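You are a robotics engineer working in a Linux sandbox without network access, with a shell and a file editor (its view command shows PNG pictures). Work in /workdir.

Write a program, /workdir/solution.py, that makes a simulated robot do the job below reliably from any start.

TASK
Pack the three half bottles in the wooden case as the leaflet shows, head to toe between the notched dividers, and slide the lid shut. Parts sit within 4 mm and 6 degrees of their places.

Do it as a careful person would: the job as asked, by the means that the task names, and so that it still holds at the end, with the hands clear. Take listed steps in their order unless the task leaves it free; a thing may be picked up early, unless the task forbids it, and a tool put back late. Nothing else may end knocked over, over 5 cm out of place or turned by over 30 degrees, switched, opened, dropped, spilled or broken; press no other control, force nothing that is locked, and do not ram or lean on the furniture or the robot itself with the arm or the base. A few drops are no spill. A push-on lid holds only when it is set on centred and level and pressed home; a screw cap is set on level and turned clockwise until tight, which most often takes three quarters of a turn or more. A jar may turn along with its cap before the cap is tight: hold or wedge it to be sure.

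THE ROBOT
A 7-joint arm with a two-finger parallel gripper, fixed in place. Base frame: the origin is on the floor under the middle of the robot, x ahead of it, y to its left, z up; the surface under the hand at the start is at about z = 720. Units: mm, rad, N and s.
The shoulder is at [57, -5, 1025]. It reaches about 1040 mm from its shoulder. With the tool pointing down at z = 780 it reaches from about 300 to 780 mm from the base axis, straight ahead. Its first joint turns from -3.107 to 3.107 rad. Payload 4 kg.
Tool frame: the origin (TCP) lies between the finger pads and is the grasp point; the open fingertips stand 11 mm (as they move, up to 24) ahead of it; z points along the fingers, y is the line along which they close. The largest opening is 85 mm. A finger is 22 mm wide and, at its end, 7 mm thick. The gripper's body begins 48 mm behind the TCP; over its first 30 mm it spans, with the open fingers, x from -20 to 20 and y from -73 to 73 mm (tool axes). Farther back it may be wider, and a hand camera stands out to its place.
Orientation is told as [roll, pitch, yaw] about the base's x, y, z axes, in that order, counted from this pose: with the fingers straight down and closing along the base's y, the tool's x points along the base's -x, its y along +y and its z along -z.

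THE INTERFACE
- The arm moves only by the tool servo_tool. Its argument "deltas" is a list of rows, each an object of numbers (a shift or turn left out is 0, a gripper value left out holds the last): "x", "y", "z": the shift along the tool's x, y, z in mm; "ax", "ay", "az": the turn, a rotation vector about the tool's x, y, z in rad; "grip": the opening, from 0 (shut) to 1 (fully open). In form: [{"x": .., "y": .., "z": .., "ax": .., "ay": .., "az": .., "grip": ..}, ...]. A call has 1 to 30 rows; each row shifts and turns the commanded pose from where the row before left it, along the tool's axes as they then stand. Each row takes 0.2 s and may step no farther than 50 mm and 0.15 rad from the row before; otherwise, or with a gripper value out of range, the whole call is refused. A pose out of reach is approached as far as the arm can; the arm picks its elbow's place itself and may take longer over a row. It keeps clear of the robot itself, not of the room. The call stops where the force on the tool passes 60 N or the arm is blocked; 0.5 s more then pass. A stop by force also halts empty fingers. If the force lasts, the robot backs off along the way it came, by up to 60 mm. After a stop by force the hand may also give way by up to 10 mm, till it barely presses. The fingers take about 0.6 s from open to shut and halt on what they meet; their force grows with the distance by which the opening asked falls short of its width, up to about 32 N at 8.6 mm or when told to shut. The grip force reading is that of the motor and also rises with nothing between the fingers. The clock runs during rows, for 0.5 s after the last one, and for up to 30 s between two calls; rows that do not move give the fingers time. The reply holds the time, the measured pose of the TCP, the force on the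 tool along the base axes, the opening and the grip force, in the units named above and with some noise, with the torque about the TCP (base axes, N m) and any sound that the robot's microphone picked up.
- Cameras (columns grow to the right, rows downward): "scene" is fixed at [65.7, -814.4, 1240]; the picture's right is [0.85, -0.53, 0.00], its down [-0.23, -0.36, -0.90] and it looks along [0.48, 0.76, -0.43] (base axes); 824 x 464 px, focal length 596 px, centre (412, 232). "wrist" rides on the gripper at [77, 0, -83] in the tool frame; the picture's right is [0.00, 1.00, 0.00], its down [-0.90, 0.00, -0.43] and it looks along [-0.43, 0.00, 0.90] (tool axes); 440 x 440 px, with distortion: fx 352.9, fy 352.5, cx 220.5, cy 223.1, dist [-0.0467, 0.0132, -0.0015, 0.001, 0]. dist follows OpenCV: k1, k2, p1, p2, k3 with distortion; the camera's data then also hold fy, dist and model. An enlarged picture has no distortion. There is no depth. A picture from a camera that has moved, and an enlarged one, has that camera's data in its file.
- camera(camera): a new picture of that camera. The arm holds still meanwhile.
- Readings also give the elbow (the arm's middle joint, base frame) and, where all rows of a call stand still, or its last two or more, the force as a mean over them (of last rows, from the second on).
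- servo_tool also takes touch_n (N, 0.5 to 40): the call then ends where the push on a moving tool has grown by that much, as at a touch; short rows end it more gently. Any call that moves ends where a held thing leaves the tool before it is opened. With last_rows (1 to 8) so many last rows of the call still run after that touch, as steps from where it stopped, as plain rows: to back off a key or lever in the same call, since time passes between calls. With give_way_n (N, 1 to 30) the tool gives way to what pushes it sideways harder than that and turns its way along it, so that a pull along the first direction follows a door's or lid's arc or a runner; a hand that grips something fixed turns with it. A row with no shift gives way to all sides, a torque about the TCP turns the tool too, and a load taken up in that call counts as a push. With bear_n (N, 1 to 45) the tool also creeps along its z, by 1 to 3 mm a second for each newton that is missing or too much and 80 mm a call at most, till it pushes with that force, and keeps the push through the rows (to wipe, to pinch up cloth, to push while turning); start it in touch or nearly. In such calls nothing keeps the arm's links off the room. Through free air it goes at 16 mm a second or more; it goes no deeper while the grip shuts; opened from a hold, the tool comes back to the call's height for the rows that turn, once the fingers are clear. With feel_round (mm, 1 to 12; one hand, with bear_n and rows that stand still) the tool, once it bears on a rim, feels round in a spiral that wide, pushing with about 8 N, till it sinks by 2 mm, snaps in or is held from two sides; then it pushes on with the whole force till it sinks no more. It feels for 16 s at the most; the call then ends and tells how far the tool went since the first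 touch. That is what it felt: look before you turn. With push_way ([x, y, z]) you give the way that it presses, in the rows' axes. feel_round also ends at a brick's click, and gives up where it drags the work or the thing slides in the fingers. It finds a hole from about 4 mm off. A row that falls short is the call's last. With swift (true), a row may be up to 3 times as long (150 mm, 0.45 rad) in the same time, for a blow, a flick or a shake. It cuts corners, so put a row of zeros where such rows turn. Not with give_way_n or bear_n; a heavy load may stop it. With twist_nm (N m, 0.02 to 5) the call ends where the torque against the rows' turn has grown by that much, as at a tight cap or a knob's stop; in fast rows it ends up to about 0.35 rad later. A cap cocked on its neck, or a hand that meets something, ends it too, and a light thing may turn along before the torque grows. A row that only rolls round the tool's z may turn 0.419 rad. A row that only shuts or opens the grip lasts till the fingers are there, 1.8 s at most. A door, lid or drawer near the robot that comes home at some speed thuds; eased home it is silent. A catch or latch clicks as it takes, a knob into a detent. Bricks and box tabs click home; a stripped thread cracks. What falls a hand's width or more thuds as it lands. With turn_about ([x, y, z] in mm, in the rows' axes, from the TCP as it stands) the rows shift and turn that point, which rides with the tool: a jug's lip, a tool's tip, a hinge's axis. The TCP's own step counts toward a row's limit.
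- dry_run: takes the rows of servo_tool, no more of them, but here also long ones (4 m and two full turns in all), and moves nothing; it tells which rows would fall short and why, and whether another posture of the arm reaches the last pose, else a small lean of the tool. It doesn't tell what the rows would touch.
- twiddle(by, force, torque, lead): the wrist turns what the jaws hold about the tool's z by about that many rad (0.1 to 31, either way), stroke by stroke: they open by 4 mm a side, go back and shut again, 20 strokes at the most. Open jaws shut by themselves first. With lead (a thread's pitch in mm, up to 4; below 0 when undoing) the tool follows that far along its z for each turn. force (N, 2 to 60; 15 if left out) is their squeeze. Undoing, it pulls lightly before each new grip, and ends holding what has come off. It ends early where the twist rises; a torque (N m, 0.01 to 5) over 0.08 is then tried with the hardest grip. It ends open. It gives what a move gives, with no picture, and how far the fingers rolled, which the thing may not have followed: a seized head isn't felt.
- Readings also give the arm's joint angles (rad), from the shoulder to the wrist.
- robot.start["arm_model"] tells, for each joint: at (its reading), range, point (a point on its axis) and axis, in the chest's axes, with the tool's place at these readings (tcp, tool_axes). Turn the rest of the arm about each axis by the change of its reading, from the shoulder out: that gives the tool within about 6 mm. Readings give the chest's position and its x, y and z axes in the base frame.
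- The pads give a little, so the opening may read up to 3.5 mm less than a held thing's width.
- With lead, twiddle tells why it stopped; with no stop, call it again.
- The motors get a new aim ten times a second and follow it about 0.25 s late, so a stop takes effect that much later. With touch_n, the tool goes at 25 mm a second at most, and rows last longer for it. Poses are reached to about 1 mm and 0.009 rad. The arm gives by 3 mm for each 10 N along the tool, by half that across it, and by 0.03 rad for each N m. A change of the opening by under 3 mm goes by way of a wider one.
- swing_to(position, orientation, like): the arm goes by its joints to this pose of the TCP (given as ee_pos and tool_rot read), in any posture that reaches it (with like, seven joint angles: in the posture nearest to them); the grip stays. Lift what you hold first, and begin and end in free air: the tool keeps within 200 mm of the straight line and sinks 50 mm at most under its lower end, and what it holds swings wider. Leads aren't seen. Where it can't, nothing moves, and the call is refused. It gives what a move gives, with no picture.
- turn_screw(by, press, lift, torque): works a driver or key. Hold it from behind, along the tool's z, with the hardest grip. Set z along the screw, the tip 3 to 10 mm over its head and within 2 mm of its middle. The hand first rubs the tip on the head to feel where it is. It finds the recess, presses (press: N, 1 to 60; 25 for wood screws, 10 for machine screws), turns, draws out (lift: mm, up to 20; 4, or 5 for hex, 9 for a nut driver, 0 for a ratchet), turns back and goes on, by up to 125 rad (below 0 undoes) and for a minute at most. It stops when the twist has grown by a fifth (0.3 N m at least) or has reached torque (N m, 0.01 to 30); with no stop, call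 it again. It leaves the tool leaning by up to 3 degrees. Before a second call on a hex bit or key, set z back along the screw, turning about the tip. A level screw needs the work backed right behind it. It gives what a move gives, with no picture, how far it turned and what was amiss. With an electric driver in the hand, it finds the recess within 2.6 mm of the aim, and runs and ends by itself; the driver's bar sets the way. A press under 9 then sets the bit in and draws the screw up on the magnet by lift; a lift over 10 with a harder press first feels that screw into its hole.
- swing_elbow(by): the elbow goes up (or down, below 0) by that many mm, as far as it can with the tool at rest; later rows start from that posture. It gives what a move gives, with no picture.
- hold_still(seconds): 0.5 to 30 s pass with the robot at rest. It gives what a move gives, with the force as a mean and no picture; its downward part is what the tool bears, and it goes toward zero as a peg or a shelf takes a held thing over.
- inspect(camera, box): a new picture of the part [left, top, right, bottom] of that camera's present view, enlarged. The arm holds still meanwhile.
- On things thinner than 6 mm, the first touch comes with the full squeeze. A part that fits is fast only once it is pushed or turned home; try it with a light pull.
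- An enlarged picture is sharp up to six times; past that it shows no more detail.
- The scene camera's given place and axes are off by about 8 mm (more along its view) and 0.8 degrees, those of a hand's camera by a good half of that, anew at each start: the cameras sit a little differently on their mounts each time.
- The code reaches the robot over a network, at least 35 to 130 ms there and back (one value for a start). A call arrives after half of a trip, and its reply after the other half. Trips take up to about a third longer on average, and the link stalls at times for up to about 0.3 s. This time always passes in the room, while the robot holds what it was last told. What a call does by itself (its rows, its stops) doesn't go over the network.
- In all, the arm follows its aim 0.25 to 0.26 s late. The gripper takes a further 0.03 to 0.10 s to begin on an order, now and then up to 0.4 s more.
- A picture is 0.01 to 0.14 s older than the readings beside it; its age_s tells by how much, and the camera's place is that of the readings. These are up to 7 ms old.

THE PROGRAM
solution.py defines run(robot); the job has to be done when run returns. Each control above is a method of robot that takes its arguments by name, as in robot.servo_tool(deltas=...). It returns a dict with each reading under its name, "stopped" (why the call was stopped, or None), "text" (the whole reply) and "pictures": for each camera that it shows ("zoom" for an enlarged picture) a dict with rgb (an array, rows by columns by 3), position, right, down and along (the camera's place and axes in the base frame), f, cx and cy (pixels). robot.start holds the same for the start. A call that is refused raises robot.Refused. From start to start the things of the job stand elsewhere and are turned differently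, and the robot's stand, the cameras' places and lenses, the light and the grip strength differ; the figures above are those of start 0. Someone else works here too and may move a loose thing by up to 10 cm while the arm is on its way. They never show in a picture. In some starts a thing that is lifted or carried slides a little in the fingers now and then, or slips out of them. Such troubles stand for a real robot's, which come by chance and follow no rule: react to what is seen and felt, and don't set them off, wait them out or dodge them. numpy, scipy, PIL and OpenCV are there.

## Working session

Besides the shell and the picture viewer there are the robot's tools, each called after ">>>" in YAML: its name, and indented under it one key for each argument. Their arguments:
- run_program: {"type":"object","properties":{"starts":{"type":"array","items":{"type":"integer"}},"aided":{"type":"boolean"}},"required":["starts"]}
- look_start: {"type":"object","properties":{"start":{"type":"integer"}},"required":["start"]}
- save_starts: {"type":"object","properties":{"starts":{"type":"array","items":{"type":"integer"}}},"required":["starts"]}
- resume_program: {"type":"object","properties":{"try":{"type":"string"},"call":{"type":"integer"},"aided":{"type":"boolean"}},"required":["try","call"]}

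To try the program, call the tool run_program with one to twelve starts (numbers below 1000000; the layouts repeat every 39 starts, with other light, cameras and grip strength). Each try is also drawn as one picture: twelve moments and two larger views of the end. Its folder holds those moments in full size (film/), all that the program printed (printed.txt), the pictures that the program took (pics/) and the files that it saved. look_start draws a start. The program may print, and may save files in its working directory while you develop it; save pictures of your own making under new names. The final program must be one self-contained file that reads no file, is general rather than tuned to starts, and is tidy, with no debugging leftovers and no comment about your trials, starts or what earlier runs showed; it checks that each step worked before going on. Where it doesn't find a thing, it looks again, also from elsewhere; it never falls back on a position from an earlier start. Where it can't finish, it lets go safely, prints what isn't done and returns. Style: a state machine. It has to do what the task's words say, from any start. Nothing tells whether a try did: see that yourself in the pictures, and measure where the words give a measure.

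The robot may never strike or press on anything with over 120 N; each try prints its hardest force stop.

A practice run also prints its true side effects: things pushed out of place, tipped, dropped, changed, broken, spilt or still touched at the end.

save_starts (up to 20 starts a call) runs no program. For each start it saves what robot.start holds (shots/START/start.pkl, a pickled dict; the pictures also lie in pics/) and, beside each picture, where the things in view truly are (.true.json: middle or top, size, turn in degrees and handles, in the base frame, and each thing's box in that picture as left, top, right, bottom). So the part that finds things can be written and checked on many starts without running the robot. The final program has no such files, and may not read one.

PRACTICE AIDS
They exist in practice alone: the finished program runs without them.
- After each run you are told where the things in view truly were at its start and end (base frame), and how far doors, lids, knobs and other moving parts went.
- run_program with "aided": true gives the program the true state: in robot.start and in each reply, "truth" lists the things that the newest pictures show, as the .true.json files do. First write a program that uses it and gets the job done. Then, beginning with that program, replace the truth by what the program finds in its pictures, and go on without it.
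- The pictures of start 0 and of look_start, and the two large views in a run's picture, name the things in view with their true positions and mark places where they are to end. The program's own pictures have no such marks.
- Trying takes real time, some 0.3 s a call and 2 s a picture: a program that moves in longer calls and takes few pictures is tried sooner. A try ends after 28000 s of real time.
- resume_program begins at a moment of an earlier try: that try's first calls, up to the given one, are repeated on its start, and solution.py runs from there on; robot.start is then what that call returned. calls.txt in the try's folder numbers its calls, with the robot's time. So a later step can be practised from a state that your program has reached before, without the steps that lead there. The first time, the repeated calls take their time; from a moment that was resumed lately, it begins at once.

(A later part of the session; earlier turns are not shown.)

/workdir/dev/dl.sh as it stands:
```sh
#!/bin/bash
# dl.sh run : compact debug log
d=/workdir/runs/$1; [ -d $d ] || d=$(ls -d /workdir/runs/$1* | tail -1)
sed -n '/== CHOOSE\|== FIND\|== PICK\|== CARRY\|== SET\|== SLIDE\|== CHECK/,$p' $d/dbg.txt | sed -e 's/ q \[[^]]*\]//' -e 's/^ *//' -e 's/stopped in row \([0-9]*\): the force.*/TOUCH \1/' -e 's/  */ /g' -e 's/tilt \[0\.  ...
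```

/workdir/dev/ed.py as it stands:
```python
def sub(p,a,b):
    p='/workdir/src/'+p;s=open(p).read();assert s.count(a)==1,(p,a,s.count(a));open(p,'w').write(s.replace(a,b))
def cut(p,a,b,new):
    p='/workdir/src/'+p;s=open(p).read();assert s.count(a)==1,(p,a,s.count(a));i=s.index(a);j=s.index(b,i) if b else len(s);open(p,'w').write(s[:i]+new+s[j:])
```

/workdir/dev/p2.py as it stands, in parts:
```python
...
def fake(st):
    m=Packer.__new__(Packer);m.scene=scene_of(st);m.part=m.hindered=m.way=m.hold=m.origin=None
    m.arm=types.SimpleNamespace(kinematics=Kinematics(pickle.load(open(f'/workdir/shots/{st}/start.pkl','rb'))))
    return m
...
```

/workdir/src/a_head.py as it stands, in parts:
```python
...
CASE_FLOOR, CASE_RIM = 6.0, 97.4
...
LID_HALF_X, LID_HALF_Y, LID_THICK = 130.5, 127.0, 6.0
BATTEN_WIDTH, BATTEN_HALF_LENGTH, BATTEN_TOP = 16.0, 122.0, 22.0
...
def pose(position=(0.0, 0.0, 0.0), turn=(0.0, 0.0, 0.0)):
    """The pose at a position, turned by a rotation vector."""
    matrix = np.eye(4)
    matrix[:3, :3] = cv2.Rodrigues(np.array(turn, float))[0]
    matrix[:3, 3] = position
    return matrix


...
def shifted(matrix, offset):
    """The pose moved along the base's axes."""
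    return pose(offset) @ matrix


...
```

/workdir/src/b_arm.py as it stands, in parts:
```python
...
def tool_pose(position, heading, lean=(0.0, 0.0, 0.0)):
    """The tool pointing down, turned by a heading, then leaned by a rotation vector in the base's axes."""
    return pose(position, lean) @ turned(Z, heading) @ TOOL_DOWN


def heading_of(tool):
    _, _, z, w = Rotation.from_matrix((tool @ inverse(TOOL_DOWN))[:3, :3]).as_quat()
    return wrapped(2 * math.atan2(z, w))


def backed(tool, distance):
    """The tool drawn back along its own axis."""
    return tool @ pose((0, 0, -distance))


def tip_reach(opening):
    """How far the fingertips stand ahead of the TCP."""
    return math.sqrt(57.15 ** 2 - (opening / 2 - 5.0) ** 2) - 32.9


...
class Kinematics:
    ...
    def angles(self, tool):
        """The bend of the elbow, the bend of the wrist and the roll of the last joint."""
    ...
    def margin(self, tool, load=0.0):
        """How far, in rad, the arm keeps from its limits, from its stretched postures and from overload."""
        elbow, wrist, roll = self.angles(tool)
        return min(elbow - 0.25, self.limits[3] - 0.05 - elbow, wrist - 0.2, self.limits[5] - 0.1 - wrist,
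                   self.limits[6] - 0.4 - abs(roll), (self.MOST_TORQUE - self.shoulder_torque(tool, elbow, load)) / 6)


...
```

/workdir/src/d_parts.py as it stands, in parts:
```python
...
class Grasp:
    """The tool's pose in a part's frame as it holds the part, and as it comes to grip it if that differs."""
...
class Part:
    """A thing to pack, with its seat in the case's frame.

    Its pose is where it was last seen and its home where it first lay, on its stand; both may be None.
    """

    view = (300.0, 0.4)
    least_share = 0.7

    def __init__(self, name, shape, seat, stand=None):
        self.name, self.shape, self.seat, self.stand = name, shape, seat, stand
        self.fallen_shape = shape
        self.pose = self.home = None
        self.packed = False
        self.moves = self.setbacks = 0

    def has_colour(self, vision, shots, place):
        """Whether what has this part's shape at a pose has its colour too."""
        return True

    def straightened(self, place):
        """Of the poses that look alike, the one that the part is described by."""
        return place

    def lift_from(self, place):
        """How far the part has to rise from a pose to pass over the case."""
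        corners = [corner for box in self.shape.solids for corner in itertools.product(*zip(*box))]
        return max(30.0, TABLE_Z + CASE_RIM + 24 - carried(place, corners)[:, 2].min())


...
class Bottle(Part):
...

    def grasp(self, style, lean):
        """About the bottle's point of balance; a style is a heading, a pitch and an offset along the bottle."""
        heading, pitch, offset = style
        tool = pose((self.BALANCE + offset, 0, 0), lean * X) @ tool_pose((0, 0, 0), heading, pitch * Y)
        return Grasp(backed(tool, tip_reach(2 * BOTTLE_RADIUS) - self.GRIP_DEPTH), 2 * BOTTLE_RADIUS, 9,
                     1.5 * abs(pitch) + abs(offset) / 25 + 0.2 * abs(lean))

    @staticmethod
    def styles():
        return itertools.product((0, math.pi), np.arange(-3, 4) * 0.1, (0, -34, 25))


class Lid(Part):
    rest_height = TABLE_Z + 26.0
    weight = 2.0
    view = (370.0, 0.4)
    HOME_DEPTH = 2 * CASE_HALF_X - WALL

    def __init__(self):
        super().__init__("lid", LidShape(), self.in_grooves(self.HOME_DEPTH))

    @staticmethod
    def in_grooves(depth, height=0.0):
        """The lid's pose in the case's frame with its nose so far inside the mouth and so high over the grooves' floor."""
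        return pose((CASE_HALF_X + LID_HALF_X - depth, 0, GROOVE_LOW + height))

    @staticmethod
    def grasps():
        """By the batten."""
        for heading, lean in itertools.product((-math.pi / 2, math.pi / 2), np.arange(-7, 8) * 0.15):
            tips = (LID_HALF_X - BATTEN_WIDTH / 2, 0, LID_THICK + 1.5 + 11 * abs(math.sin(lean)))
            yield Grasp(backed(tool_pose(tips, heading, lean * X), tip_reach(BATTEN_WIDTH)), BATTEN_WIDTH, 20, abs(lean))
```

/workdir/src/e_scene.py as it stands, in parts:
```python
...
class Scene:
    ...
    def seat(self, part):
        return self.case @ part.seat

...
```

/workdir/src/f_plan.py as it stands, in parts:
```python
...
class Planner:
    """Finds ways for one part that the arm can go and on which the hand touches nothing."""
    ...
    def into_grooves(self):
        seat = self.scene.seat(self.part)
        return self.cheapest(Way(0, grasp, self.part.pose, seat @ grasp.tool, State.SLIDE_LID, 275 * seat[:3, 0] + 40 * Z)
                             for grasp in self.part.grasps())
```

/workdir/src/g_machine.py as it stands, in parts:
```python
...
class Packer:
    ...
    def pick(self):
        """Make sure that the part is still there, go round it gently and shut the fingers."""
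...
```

View /tmp/a.png

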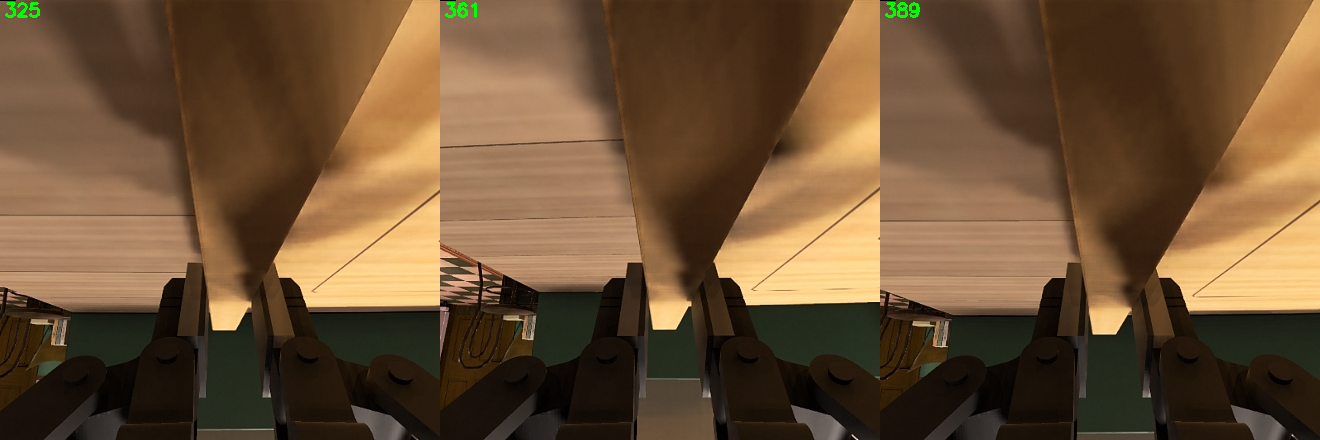

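```bash
cd /workdir && cat > /tmp/x.py <<'EOF'
exec(open('/workdir/dev/p2.py').read())
for st in range(39):
    m=fake(st);sc=m.scene;p=sc.parts[-1];K=m.arm.kinematics
    for o in sc.parts[:-1]: o.pose=sc.seat(o)
    P=Planner(K,sc,p);w=P.into_grooves()
    print(st,'%.2f/%.2f'%(w.pick[0,2],w.cost),end='; ')
m=fake(5);sc=m.scene;p=sc.parts[-1];K=m.arm.kinematics;seat=sc.seat(p);print()
for g in list(p.grasps()):
    ts=[p.pose@g.tool,shifted(p.pose@g.tool,110*Z),seat@g.tool,shifted(seat@g.tool,275*seat[:3,0]+40*Z)]
    if 0.1<ts[0][0,2]<0.6: print('%.2f head %.1f'%(ts[0][0,2],heading_of(ts[0])),[(round(K.margin(t,2),2),np.round(K.angles(t),2)) for t in ts])
EOF
python3 /tmp/x.py | sed 's/np.float64//g;s/array//g'; dev/dl.sh 019_start65 | grep -B14 -A3 -m1 "!! the arm fell short: out" | grep -v "^settle" | cut -c1-150;  grep -B3 -m1 "!! the arm fell short: out" runs/019_start65/dbg.txt | grep -o " q .*"
```

```text
0 0.56/1.18; 1 -0.00/0.00; 2 0.30/0.30; 3 0.30/0.60; 4 -0.00/0.08; 5 0.68/0.84; 6 0.15/0.15; 7 0.15/0.15; 8 0.30/0.71; 9 0.15/0.15; 10 -0.00/0.00; 11 0.30/0.43; 12 -0.00/0.00; 13 0.30/0.30; 14 -0.00/0.00; 15 -0.00/0.09; 16 -0.00/0.00; 17 0.30/0.53; 18 0.30/0.71; 19 0.30/0.30; 20 -0.00/0.00; 21 -0.00/0.00; 22 -0.00/0.00; 23 0.30/0.30; 24 -0.00/0.11; 25 -0.00/0.13; 26 -0.15/0.60; 27 -0.00/0.00; 28 0.30/0.63; 29 0.78/1.37; 30 0.30/0.31; 31 0.30/0.36; 32 0.30/0.77; 33 -0.00/0.04; 34 0.15/0.15; 35 0.15/0.15; 36 -0.00/0.00; 37 -0.00/0.00; 38 -0.00/0.03; 
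0.15 head -3.1 [(-0.25, ([0.  , 1.53, 0.61])), (-0.25, ([0.  , 1.67, 0.6 ])), (0.52, ([1.57, 0.72, 0.18])), (0.81, ([1.06, 1.08, 0.65]))]
0.30 head -3.1 [(0.26, ([0.51, 1.12, 0.72])), (0.04, ([0.29, 1.39, 0.67])), (0.25, ([1.76, 0.45, 0.26])), (0.66, ([1.27, 0.86, 0.8 ]))]
0.43 head -3.1 [(0.58, ([0.83, 0.83, 0.92])), (0.47, ([0.72, 1.04, 0.82])), (-0.01, ([1.93, 0.19, 0.61])), (0.47, ([1.44, 0.67, 1.05]))]
0.56 head -3.1 [(0.44, ([1.03, 0.64, 1.23])), (0.61, ([0.97, 0.81, 1.05])), (-0.03, ([2.09, 0.17, 2.58])), (0.35, ([1.59, 0.55, 1.45]))]
0.15 head 0.0 [(-0.25, ([ 0.  ,  1.53, -2.53])), (-0.25, ([ 0.  ,  1.67, -2.54])), ((-0.31), ([ 1.57,  0.72, -2.96])), ((0.16), ([ 1.06,  1.08, -2.49]))]
0.30 head 0.0 [((0.24), ([ 0.51,  1.12, -2.42])), (0.04, ([ 0.29,  1.39, -2.47])), ((-0.22), ([ 1.76,  0.45, -2.88])), ((0.31), ([ 1.27,  0.86, -2.35]))]
0.43 head 0.0 [((0.43), ([ 0.83,  0.83, -2.22])), ((0.33), ([ 0.72,  1.04, -2.32])), (-0.01, ([ 1.93,  0.19, -2.53])), (0.47, ([ 1.44,  0.67, -2.1 ]))]
0.56 head 0.0 [(0.44, ([ 1.03,  0.64, -1.91])), ((0.56), ([ 0.97,  0.81, -2.09])), (-0.03, ([ 2.09,  0.17, -0.56])), (0.35, ([ 1.59,  0.55, -1.69]))]
send 140 t 318.4 [585.5 396.6 871.6] [0.519, -0.264, -1.712] F [0.6, 0.5, 0.3] T [0.01, 0.01, 0.01] w 69.1 0.1 
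fit white bottle [610.2 399.3 763. ] yaw 89.95 share 0.92/106 wk 0.65 d [-1.2 -0.3 0. ] [ 0. 0. -0.1]
send 142 t 320.9 [595. 389.7 788.7] [0.518, -0.265, -1.721] F [-0.5, 0.5, -0.6] T [-0.03, -0.01, 0.03] w 69.1 0.1 
send 143 t 321.7 [596.5 387.8 788.6] [0.52, -0.265, -1.721] F [-0.1, -0.3, 0.2] T [0.0, -0.01, 0.0] w 69.1 0.0 
send 144 t 324.5 [606.5 382.5 769.8] [0.518, -0.265, -1.721] F [0.7, -0.6, 0.4] T [0.01, -0.02, -0.01] w 69.1 0.0 
send 145 t 326.2 [606.8 382.7 770.2] [0.52, -0.266, -1.721] F [-0.4, -0.4, -0.5] T [-0.01, 0.01, 0.03] w 60.6 40.4 
== CARRY white bottle call 146 t 326.2 real 585 cpu 59
send 147 t 328.2 [606.2 382.6 794.8] [0.516, -0.262, -1.719] F [0.2, -0.5, -7.4] T [0.03, 0.02, 0.0] w 60.6 40.5 
send 148 t 330.6 [607.4 383.7 877.7] [0.522, -0.267, -1.721] F [-0.3, 0.3, -6.6] T [0.03, 0.05, 0.03] w 60.1 39.5 
send 149 t 334.2 [516.8 339.7 878.2] [0.515, -0.26, -3.096] F [0.2, -0.5, -5.9] T [0.05, -0.06, 0.03] w 60.1 39.7 
send 150 t 335.2 [516.8 339.9 877.8] [0.515, -0.26, -3.096] F [-0.7, -0.4, -6.7] T [0.05, -0.04, -0.02] w 60.1 39.7 
!! the arm fell short: out of reach
== RECOVER white bottle call 150 t 335.2 real 597 cpu 59
== PUT_BACK white bottle call 151 t 335.2 real 600 cpu 59
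send 152 t 336.4 [516.4 339.4 887.9] [0.513, -0.257, -3.095] F [0.5, 0.4, -6.9] T [0.06, -0.02, -0.01] w 60.1 39.4 
 q [1.2 1.  0.7 1.1 0.  1.  0.7] 
 q [ 0.8  1.3  0.3  0.3  0.   2.1 -0.5] 
 q [ 0.8  1.3  0.3  0.3  0.   2.1 -0.5] 
```

```bash
cd /workdir && python3 - <<'EOF'
exec(open('/workdir/dev/ed.py').read())
cut('d_parts.py','''    @staticmethod
    def grasps():
        """By the batten."""''',None,'''    @staticmethod
    def grasps():
        """By the batten, leaning along it no farther than keeps the camera off it."""
        for heading, lean in itertools.product((-math.pi / 2, math.pi / 2), np.arange(-7, 8) * 0.15):
            tips = (LID_HALF_X - BATTEN_WIDTH / 2, 0, LID_THICK + 1.5 + 11 * abs(math.sin(lean)))
            tool = backed(tool_pose(tips, heading, lean * X), tip_reach(BATTEN_WIDTH))
            if tool[2, 0] > -0.45:
                yield Grasp(tool, BATTEN_WIDTH, 20, 2 * abs(lean))
''')
sub('d_parts.py',"    least_share = 0.7\n\n","    least_share = 0.7\n    droop = 30.0  # how far it may hang down after a slide in the fingers\n\n")
sub('d_parts.py',"TABLE_Z + CASE_RIM + 24 - carried","TABLE_Z + CASE_RIM + self.droop - carried")
sub('d_parts.py',"    weight = 2.0\n","    weight = 2.0\n    droop = 75.0\n")
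EOF
cat > /tmp/x.py <<'EOF'
exec(open('/workdir/dev/p2.py').read())
for st in range(39):
    m=fake(st);sc=m.scene;p=sc.parts[-1];K=m.arm.kinematics
    for o in sc.parts[:-1]: o.pose=sc.seat(o)
    P=Planner(K,sc,p);w=P.into_grooves()
    print(st,'%.2f/%.2f/%.2f'%(w.pick[0,2],w.cost,w.pick[2,0]) if w else None,end='; ')
for st in (0,29):
  m=fake(st);sc=m.scene;p=sc.parts[-1];K=m.arm.kinematics;seat=sc.seat(p);print()
  for g in list(p.grasps()):
    ts=[p.pose@g.tool,shifted(p.pose@g.tool,110*Z),seat@g.tool,shifted(seat@g.tool,275*seat[:3,0]+40*Z)]
    if -0.2<ts[0][0,2]<0.8: print('%.2f head %.1f'%(ts[0][0,2],heading_of(ts[0])),[round(float(K.margin(t,2)),2) for t in ts],np.round(K.angles(ts[3]),2))
EOF
python3 /tmp/x.py
```

```text
0 None; 1 -0.00/0.00/-0.00; 2 0.30/0.60/0.30; 3 0.15/0.88/0.15; 4 -0.00/0.08/-0.00; 5 0.30/1.22/0.30; 6 0.15/0.30/0.15; 7 0.15/0.30/0.15; 8 0.30/1.01/0.30; 9 0.15/0.30/0.15; 10 -0.00/0.00/-0.00; 11 0.30/0.73/0.30; 12 -0.00/0.00/-0.00; 13 0.30/0.60/0.30; 14 -0.00/0.00/-0.00; 15 -0.00/0.09/-0.00; 16 -0.00/0.00/-0.00; 17 0.30/0.83/0.30; 18 0.30/1.01/0.30; 19 0.30/0.60/0.30; 20 -0.00/0.00/-0.00; 21 -0.00/0.00/-0.00; 22 -0.00/0.00/-0.00; 23 0.30/0.60/0.30; 24 -0.00/0.11/-0.00; 25 -0.00/0.13/-0.00; 26 -0.15/0.75/-0.15; 27 -0.00/0.00/-0.00; 28 0.30/0.93/0.30; 29 None; 30 0.30/0.61/0.30; 31 0.30/0.66/0.30; 32 0.30/1.07/0.30; 33 -0.00/0.04/-0.00; 34 0.15/0.30/0.15; 35 0.15/0.30/0.15; 36 -0.00/0.00/-0.00; 37 -0.00/0.00/-0.00; 38 -0.00/0.03/-0.00; 
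-0.15 head -3.1 [-0.25, -0.25, 0.45, -0.22] [ 2.7   0.66 -1.17]
-0.00 head -3.1 [0.28, 0.04, 0.43, -0.22] [ 2.7   0.63 -1.83]
0.15 head -3.1 [0.6, 0.47, 0.47, -0.18] [ 2.66  0.69 -2.36]
0.30 head -3.1 [0.63, 0.72, 0.44, -0.12] [ 2.6   0.78 -2.67]
0.43 head -3.1 [0.45, 0.65, 0.26, -0.19] [ 2.54  0.86 -2.84]
0.56 head -3.1 [0.36, 0.51, 0.12, -0.29] [ 2.47  0.94 -2.95]
0.68 head -3.1 [0.39, 0.46, 0.02, -0.36] [ 2.39  1.03 -3.01]
0.78 head -3.1 [0.23, 0.51, -0.06, -0.4] [ 2.32  1.12 -3.06]
-0.15 head 0.0 [-0.25, -0.25, 0.45, -0.22] [2.7  0.66 1.98]
0.00 head 0.0 [0.17, 0.04, 0.43, -0.22] [2.7  0.63 1.31]
0.15 head 0.0 [0.26, 0.24, 0.47, -0.18] [2.66 0.69 0.78]
0.30 head 0.0 [0.43, 0.36, 0.5, -0.12] [2.6  0.78 0.47]
0.43 head 0.0 [0.45, 0.56, 0.55, -0.06] [2.54 0.86 0.3 ]

-0.15 head -3.1 [-0.25, -0.25, 0.41, -0.23] [ 2.71  0.71 -0.91]
-0.00 head -3.1 [0.33, 0.11, 0.4, -0.25] [ 2.73  0.66 -1.58]
0.15 head -3.1 [0.63, 0.5, 0.41, -0.23] [ 2.71  0.71 -2.24]
0.30 head -3.1 [0.61, 0.74, 0.43, -0.19] [ 2.67  0.77 -2.64]
0.43 head -3.1 [0.44, 0.65, 0.25, -0.19] [ 2.62  0.83 -2.85]
0.56 head -3.1 [0.36, 0.51, 0.1, -0.31] [ 2.56  0.9  -2.97]
0.68 head -3.1 [0.39, 0.47, -0.01, -0.38] [ 2.49  0.97 -3.04]
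0.78 head -3.1 [0.22, 0.51, -0.09, -0.43] [ 2.41  1.04 -3.08]
-0.15 head 0.0 [-0.25, -0.25, 0.41, -0.23] [2.71 0.71 2.23]
0.00 head 0.0 [0.17, 0.11, 0.4, -0.25] [2.73 0.66 1.57]
0.15 head 0.0 [0.27, 0.24, 0.41, -0.23] [2.71 0.71 0.9 ]
0.30 head 0.0 [0.45, 0.37, 0.43, -0.19] [2.67 0.77 0.5 ]
0.43 head 0.0 [0.44, 0.57, 0.47, -0.14] [2.62 0.83 0.29]
```

```bash
cd /workdir && wc -l src/*.py && cat dev/mk.sh && cat src/a_head.py src/b_arm.py
```

```text
   98 src/a_head.py
  218 src/b_arm.py
  449 src/c_vision.py
  186 src/d_parts.py
  140 src/e_scene.py
  160 src/f_plan.py
  502 src/g_machine.py
 1753 total
#!/bin/bash
# mk.sh [try call] [extra.py]
cd /workdir
R=None; if [ -n "$2" ]; then R="('$1', $2)"; X=$3; else X=$1; fi
(cat src/*.py dev/log.py; echo "_RESUME = $R"; [ -n "$X" ] && cat $X) > solution.py; python3 -m py_compile solution.py
"""Pack three half bottles between notched dividers in a wooden case and slide its lid shut.

Units are mm, rad, N and s. A pose is a 4 x 4 matrix in the robot's base frame.
"""
import contextlib
import enum
import functools
import itertools
import math

import cv2
import numpy as np
from scipy import fft, ndimage
from scipy.spatial.transform import Rotation

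TABLE_Z = 720.0

# The case: origin on the table under its middle, +x toward the mouth where the lid goes in.
CASE_HALF_X, CASE_HALF_Y, WALL = 137.0, 135.0, 12.0
CASE_FLOOR, CASE_RIM = 6.0, 97.4
GROOVE_LOW, GROOVE_HIGH = 83.4, 90.6
SLOT_X, SLOT_BACK = 80.0, 128.0

# A divider: origin in its middle, x along it, z up.
DIVIDER_HALF_LENGTH, DIVIDER_HALF_THICK, DIVIDER_HALF_HEIGHT = 127.0, 4.0, 19.0
NOTCH_PITCH, BODY_NOTCH, NECK_NOTCH = 74.0, 30.5, 15.5

# A bottle: origin on its axis at half its length, +x toward the neck.
BOTTLE_HALF_LENGTH, BOTTLE_RADIUS, NECK_RADIUS = 120.0, 30.0, 15.0

# The lid: origin in the middle of its underside, +x toward the batten.
LID_HALF_X, LID_HALF_Y, LID_THICK = 130.5, 127.0, 6.0
BATTEN_WIDTH, BATTEN_HALF_LENGTH, BATTEN_TOP = 16.0, 122.0, 22.0

X, Y, Z = np.eye(3)


# ---------------------------------------------------------------- poses

def pose(position=(0.0, 0.0, 0.0), turn=(0.0, 0.0, 0.0)):
    """The pose at a position, turned by a rotation vector."""
    matrix = np.eye(4)
    matrix[:3, :3] = cv2.Rodrigues(np.array(turn, float))[0]
    matrix[:3, 3] = position
    return matrix


def turned(axis, angle):
    return pose(turn=axis * angle)


def inverse(matrix):
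    result = np.eye(4)
    result[:3, :3] = matrix[:3, :3].T
    result[:3, 3] = -matrix[:3, :3].T @ matrix[:3, 3]
    return result


def carried(matrix, points):
    """Points given in a pose's own frame, in the frame that the pose is given in."""
    return np.asarray(points, float) @ matrix[:3, :3].T + matrix[:3, 3]


def shifted(matrix, offset):
    """The pose moved along the base's axes."""
    return pose(offset) @ matrix


def turn_of(matrix):
    return Rotation.from_matrix(matrix[:3, :3]).as_rotvec()


def yaw_of(matrix):
    return math.atan2(matrix[1, 0], matrix[0, 0])


def wrapped(angle):
    return (angle + math.pi) % (2 * math.pi) - math.pi


def norm(vector):
    return float(np.linalg.norm(vector))


def apart(first, second):
    """The distance and the angle between two poses."""
    step = inverse(first) @ second
    return norm(step[:3, 3]), norm(turn_of(step))


def between(first, second, share):
    result = first @ pose(turn=share * turn_of(inverse(first) @ second))
    result[:3, 3] = first[:3, 3] + share * (second[:3, 3] - first[:3, 3])
    return result


TOOL_DOWN = turned(Y, math.pi)
CAMERA_ON_TOOL = pose((77.0, 0.0, -83.3), -0.4448 * Y) @ turned(Z, math.pi / 2)


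# ---------------------------------------------------------------- the arm

class Setback(Exception):
    """A step did not work out."""


def tool_pose(position, heading, lean=(0.0, 0.0, 0.0)):
    """The tool pointing down, turned by a heading, then leaned by a rotation vector in the base's axes."""
    return pose(position, lean) @ turned(Z, heading) @ TOOL_DOWN


def heading_of(tool):
    _, _, z, w = Rotation.from_matrix((tool @ inverse(TOOL_DOWN))[:3, :3]).as_quat()
    return wrapped(2 * math.atan2(z, w))


def backed(tool, distance):
    """The tool drawn back along its own axis."""
    return tool @ pose((0, 0, -distance))


def tip_reach(opening):
    """How far the fingertips stand ahead of the TCP."""
    return math.sqrt(57.15 ** 2 - (opening / 2 - 5.0) ** 2) - 32.9


@functools.lru_cache
def hand_points(opening):
    """Points on the outside of the hand, in the tool's frame."""
    half, tip = opening / 2, tip_reach(opening)
    outline = [(0, 0), (7, 0), (14, 6.5), (14, 14), (14, 22), (14, 30), (14, 38), (20, 41), (26, 43.5), (30, 46.5),
               (33, 50)]
    outline = [(half + out, tip - back) for out, back in outline]
    outline += list(np.linspace(outline[-1], (72 - (85 - opening) / 10, -68), 9))
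    points = [(x, s * y, z) for y, z in outline for s in (-1, 1) for x in (-11, 0, 11)]
    points += [(x, y, -80) for x in (-55, -30, 30, 65, 100) for y in (-30, 0, 30)]
    points += [(x, y, z) for x, y in ((-48, 0), (48, 0), (0, -48), (0, 48)) for z in (-130, -180, -240, -310)]
    return np.array(points)


def whole_steps(values, least):
    """Values rounded to whole numbers; those under the least count as none."""
    return np.where(np.abs(values) < least, 0.0, np.round(values))


class Kinematics:
    """What the arm can reach with its elbow up, from the model that the robot gives at the start."""

    MOST_TORQUE = 36.5

    def __init__(self, start):
        model = start["arm_model"]
        points = np.array(model["point"])
        self.shoulder = np.array(start["chest position"]) + points[1] @ np.array(start["chest axes"])
        self.upper_arm, self.forearm = norm(points[3] - points[1]), norm(points[5] - points[3])
        self.hand = norm(points[5] - model["tcp"])
        self.limits = np.array(model["range"])[:, 1]

    def reach(self, tool):
        """From the shoulder to the wrist."""
        return tool[:3, 3] - self.hand * tool[:3, 2] - self.shoulder

    def azimuth(self, tool):
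        x, y, _ = self.reach(tool)
        return math.atan2(y, x)

    def angles(self, tool):
        """The bend of the elbow, the bend of the wrist and the roll of the last joint."""
        reach, upper, fore = self.reach(tool), self.upper_arm, self.forearm
        span = norm(reach)
        ahead = reach / span
        up = (Z - ahead[2] * ahead) / math.hypot(ahead[0], ahead[1])
        elbow = math.acos(min(1, max(-1, (span ** 2 - upper ** 2 - fore ** 2) / (2 * upper * fore))))
        droop = math.atan2(upper * math.sin(elbow), fore + upper * math.cos(elbow))
        x, y, z = (ahead * math.cos(droop) - up * math.sin(droop)) @ tool[:3, :3]
        return elbow, math.atan2(math.hypot(x, y), z), math.atan2(y, x)

    def drawn_in(self, tool):
        """The pose, moved toward the robot by as much as it lies out of reach."""
        reach = self.reach(tool)
        outward = norm(reach[:2])
        excess = outward - math.sqrt((self.upper_arm + self.forearm - 5) ** 2 - reach[2] ** 2)
        return shifted(tool, -max(0, excess) / outward * reach * (1, 1, 0))

    def shoulder_torque(self, tool, elbow, load):
        """In N m, from the weights (N) that act at the elbow, at the wrist and at the TCP."""
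        reach = self.reach(tool)
        outward = norm(reach[:2])
        rise = math.atan2(reach[2], outward) + math.atan2(self.forearm * math.sin(elbow),
                                                          self.upper_arm + self.forearm * math.cos(elbow))
        levers = (self.upper_arm * math.cos(rise), outward, outward + self.hand * (tool[:2, 2] @ reach[:2]) / outward)
        return np.dot((19.4, 22.2, 11.5 + load), levers) / 1000

    def margin(self, tool, load=0.0):
        """How far, in rad, the arm keeps from its limits, from its stretched postures and from overload."""
        elbow, wrist, roll = self.angles(tool)
        return min(elbow - 0.25, self.limits[3] - 0.05 - elbow, wrist - 0.2, self.limits[5] - 0.1 - wrist,
                   self.limits[6] - 0.4 - abs(roll), (self.MOST_TORQUE - self.shoulder_torque(tool, elbow, load)) / 6)


class Arm:
    """Moves the tool by poses in the base frame and keeps the latest readings."""

    TURN_STEP = math.radians(0.5)

    def __init__(self, robot):
        self.robot = robot
        self.reply = robot.start
        self.kinematics = Kinematics(robot.start)
        self.held_width = 0.0
        self.bias = Shot(robot.start["pictures"]["wrist"]).tool[:3, 3] - robot.start["ee_pos"]

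    @property
    def pose(self):
        result = pose(self.reply["ee_pos"] + self.bias)
        result[:3, :3] = Rotation.from_euler("xyz", self.reply["tool_rot"]).as_matrix()
        return result @ TOOL_DOWN

    @property
    def opening(self):
        return self.reply["width"]

    def path(self, start, goal, step, turn):
        """Poses from start to goal, spinning the way round that the last joint allows."""
        arm = self.kinematics
        spin = wrapped(heading_of(goal) - heading_of(start))
        if apart(start, goal)[0] > 150 or abs(spin) > 0.3:
            wanted = arm.angles(goal)[2] - self.reply["joint angles"][6] + arm.azimuth(goal) - arm.azimuth(start)
            spin += 2 * math.pi * round((wanted - spin) / (2 * math.pi))
        unspun = goal.copy()
        unspun[:3, :3] = (turned(Z, -spin) @ goal)[:3, :3]
        distance, tilt = apart(start, unspun)
        count = max(1, math.ceil(max(distance / step, (abs(spin) + tilt) / turn)))
        speeds = np.r_[0.4, np.ones(count), 0.6, 0.25] if count > 1 and step > 10 else np.ones(count)
        poses = []
        for share in np.cumsum(speeds) / speeds.sum():
            poses.append(between(start, unspun, share))
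            poses[-1][:3, :3] = (turned(Z, share * spin) @ poses[-1])[:3, :3]
        return [*map(arm.drawn_in, poses[:-1]), poses[-1]]

    @staticmethod
    def rows(start, poses):
        result = []
        for before, after in zip([start, *poses], poses):
            step = inverse(before) @ after
            values = np.r_[step[:3, 3], turn_of(step)]
            result.append(dict(zip(("x", "y", "z", "ax", "ay", "az"), map(float, values))))
        return result

    def send(self, rows, **options):
        """Run rows; tells why they were stopped, or None."""
        for first in range(0, len(rows), 30):
            try:
                self.reply = self.robot.servo_tool(deltas=rows[first:first + 30], **options)
            except self.robot.Refused as refusal:
                raise Setback(f"the move was refused: {refusal}") from refusal
            _st(self, '      send')  #DBG
            if self.opening < self.held_width - 5:
                self.held_width = 0.0
                raise Setback("it left the fingers")
            if self.reply["stopped"]:
                return self.reply["stopped"]
        return None

    def move(self, *goals, step=45.0, turn=0.14, exact=True):
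        """Go through free air by way of the goals, and come to rest."""
        start = self.pose
        poses = [start]
        for goal in goals:
            poses += self.path(poses[-1], goal, step, turn)
        stopped = self.send(self.rows(start, poses[1:]) + [{}, {}])
        distance, angle = apart(self.pose, goals[-1])
        if stopped or exact and (distance > 8 or angle > 0.06):
            raise Setback(f"the arm fell short: {stopped or 'out of reach'}")

    def feel(self, goal, force, step=2.0, give_way=25.0):
        """Go slowly and straight toward the goal's place; tells whether something was touched on the way."""
        start = self.pose
        way = shifted(start, goal[:3, 3] - start[:3, 3])
        rows = self.rows(start, self.path(start, way, step, 1.0))
        return bool(self.send(rows, touch_n=force, give_way_n=give_way))

    def settle(self, goal, point=(0.0, 0.0, 0.0), slack=0.6):
        """Bring a point that rides with the tool to where the goal has it, as near as the arm's steps allow."""
        for attempt in range(6):
            start = self.pose
            turn = whole_steps(turn_of(goal @ inverse(start)) / self.TURN_STEP, slack + 0.15 * attempt)
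            aim = pose(turn=self.TURN_STEP * turn) @ start
            aim[:3, 3] = start[:3, 3]
            shift = whole_steps(carried(goal, point) - carried(aim, point), slack + 0.12 * attempt)
            _p('      settle', attempt, (carried(goal, point) - carried(start, point)).round(1), (1000 * turn_of(goal @ inverse(start))).round(0))  #DBG
            if not (turn.any() or shift.any()):
                return
            self.send(self.rows(start, self.path(start, shifted(aim, shift), 10, 0.05)), give_way_n=25)

    def load(self):
        """The mean force and torque on the tool at rest."""
        self.send([{}] * 4)
        return np.array(self.reply["wrist_force"]), np.array(self.reply["torque"])

    def grip(self, opening):
        self.held_width = 0.0
        self.send([{"grip": float(np.clip(opening / 85.0, 0, 1))}, {}])

    def clasp(self, width):
        """Shut the fingers on something of a width."""
        self.grip(0)
        if abs(self.opening + 1.5 - width) > 3.5:
            raise Setback("the fingers missed it")
        self.held_width = self.opening

    def shot(self):
        """A picture of the wrist camera."""
        shot = Shot(self.robot.camera(camera="wrist")["pictures"]["wrist"])
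        shot.opening = self.opening
        return shot
```

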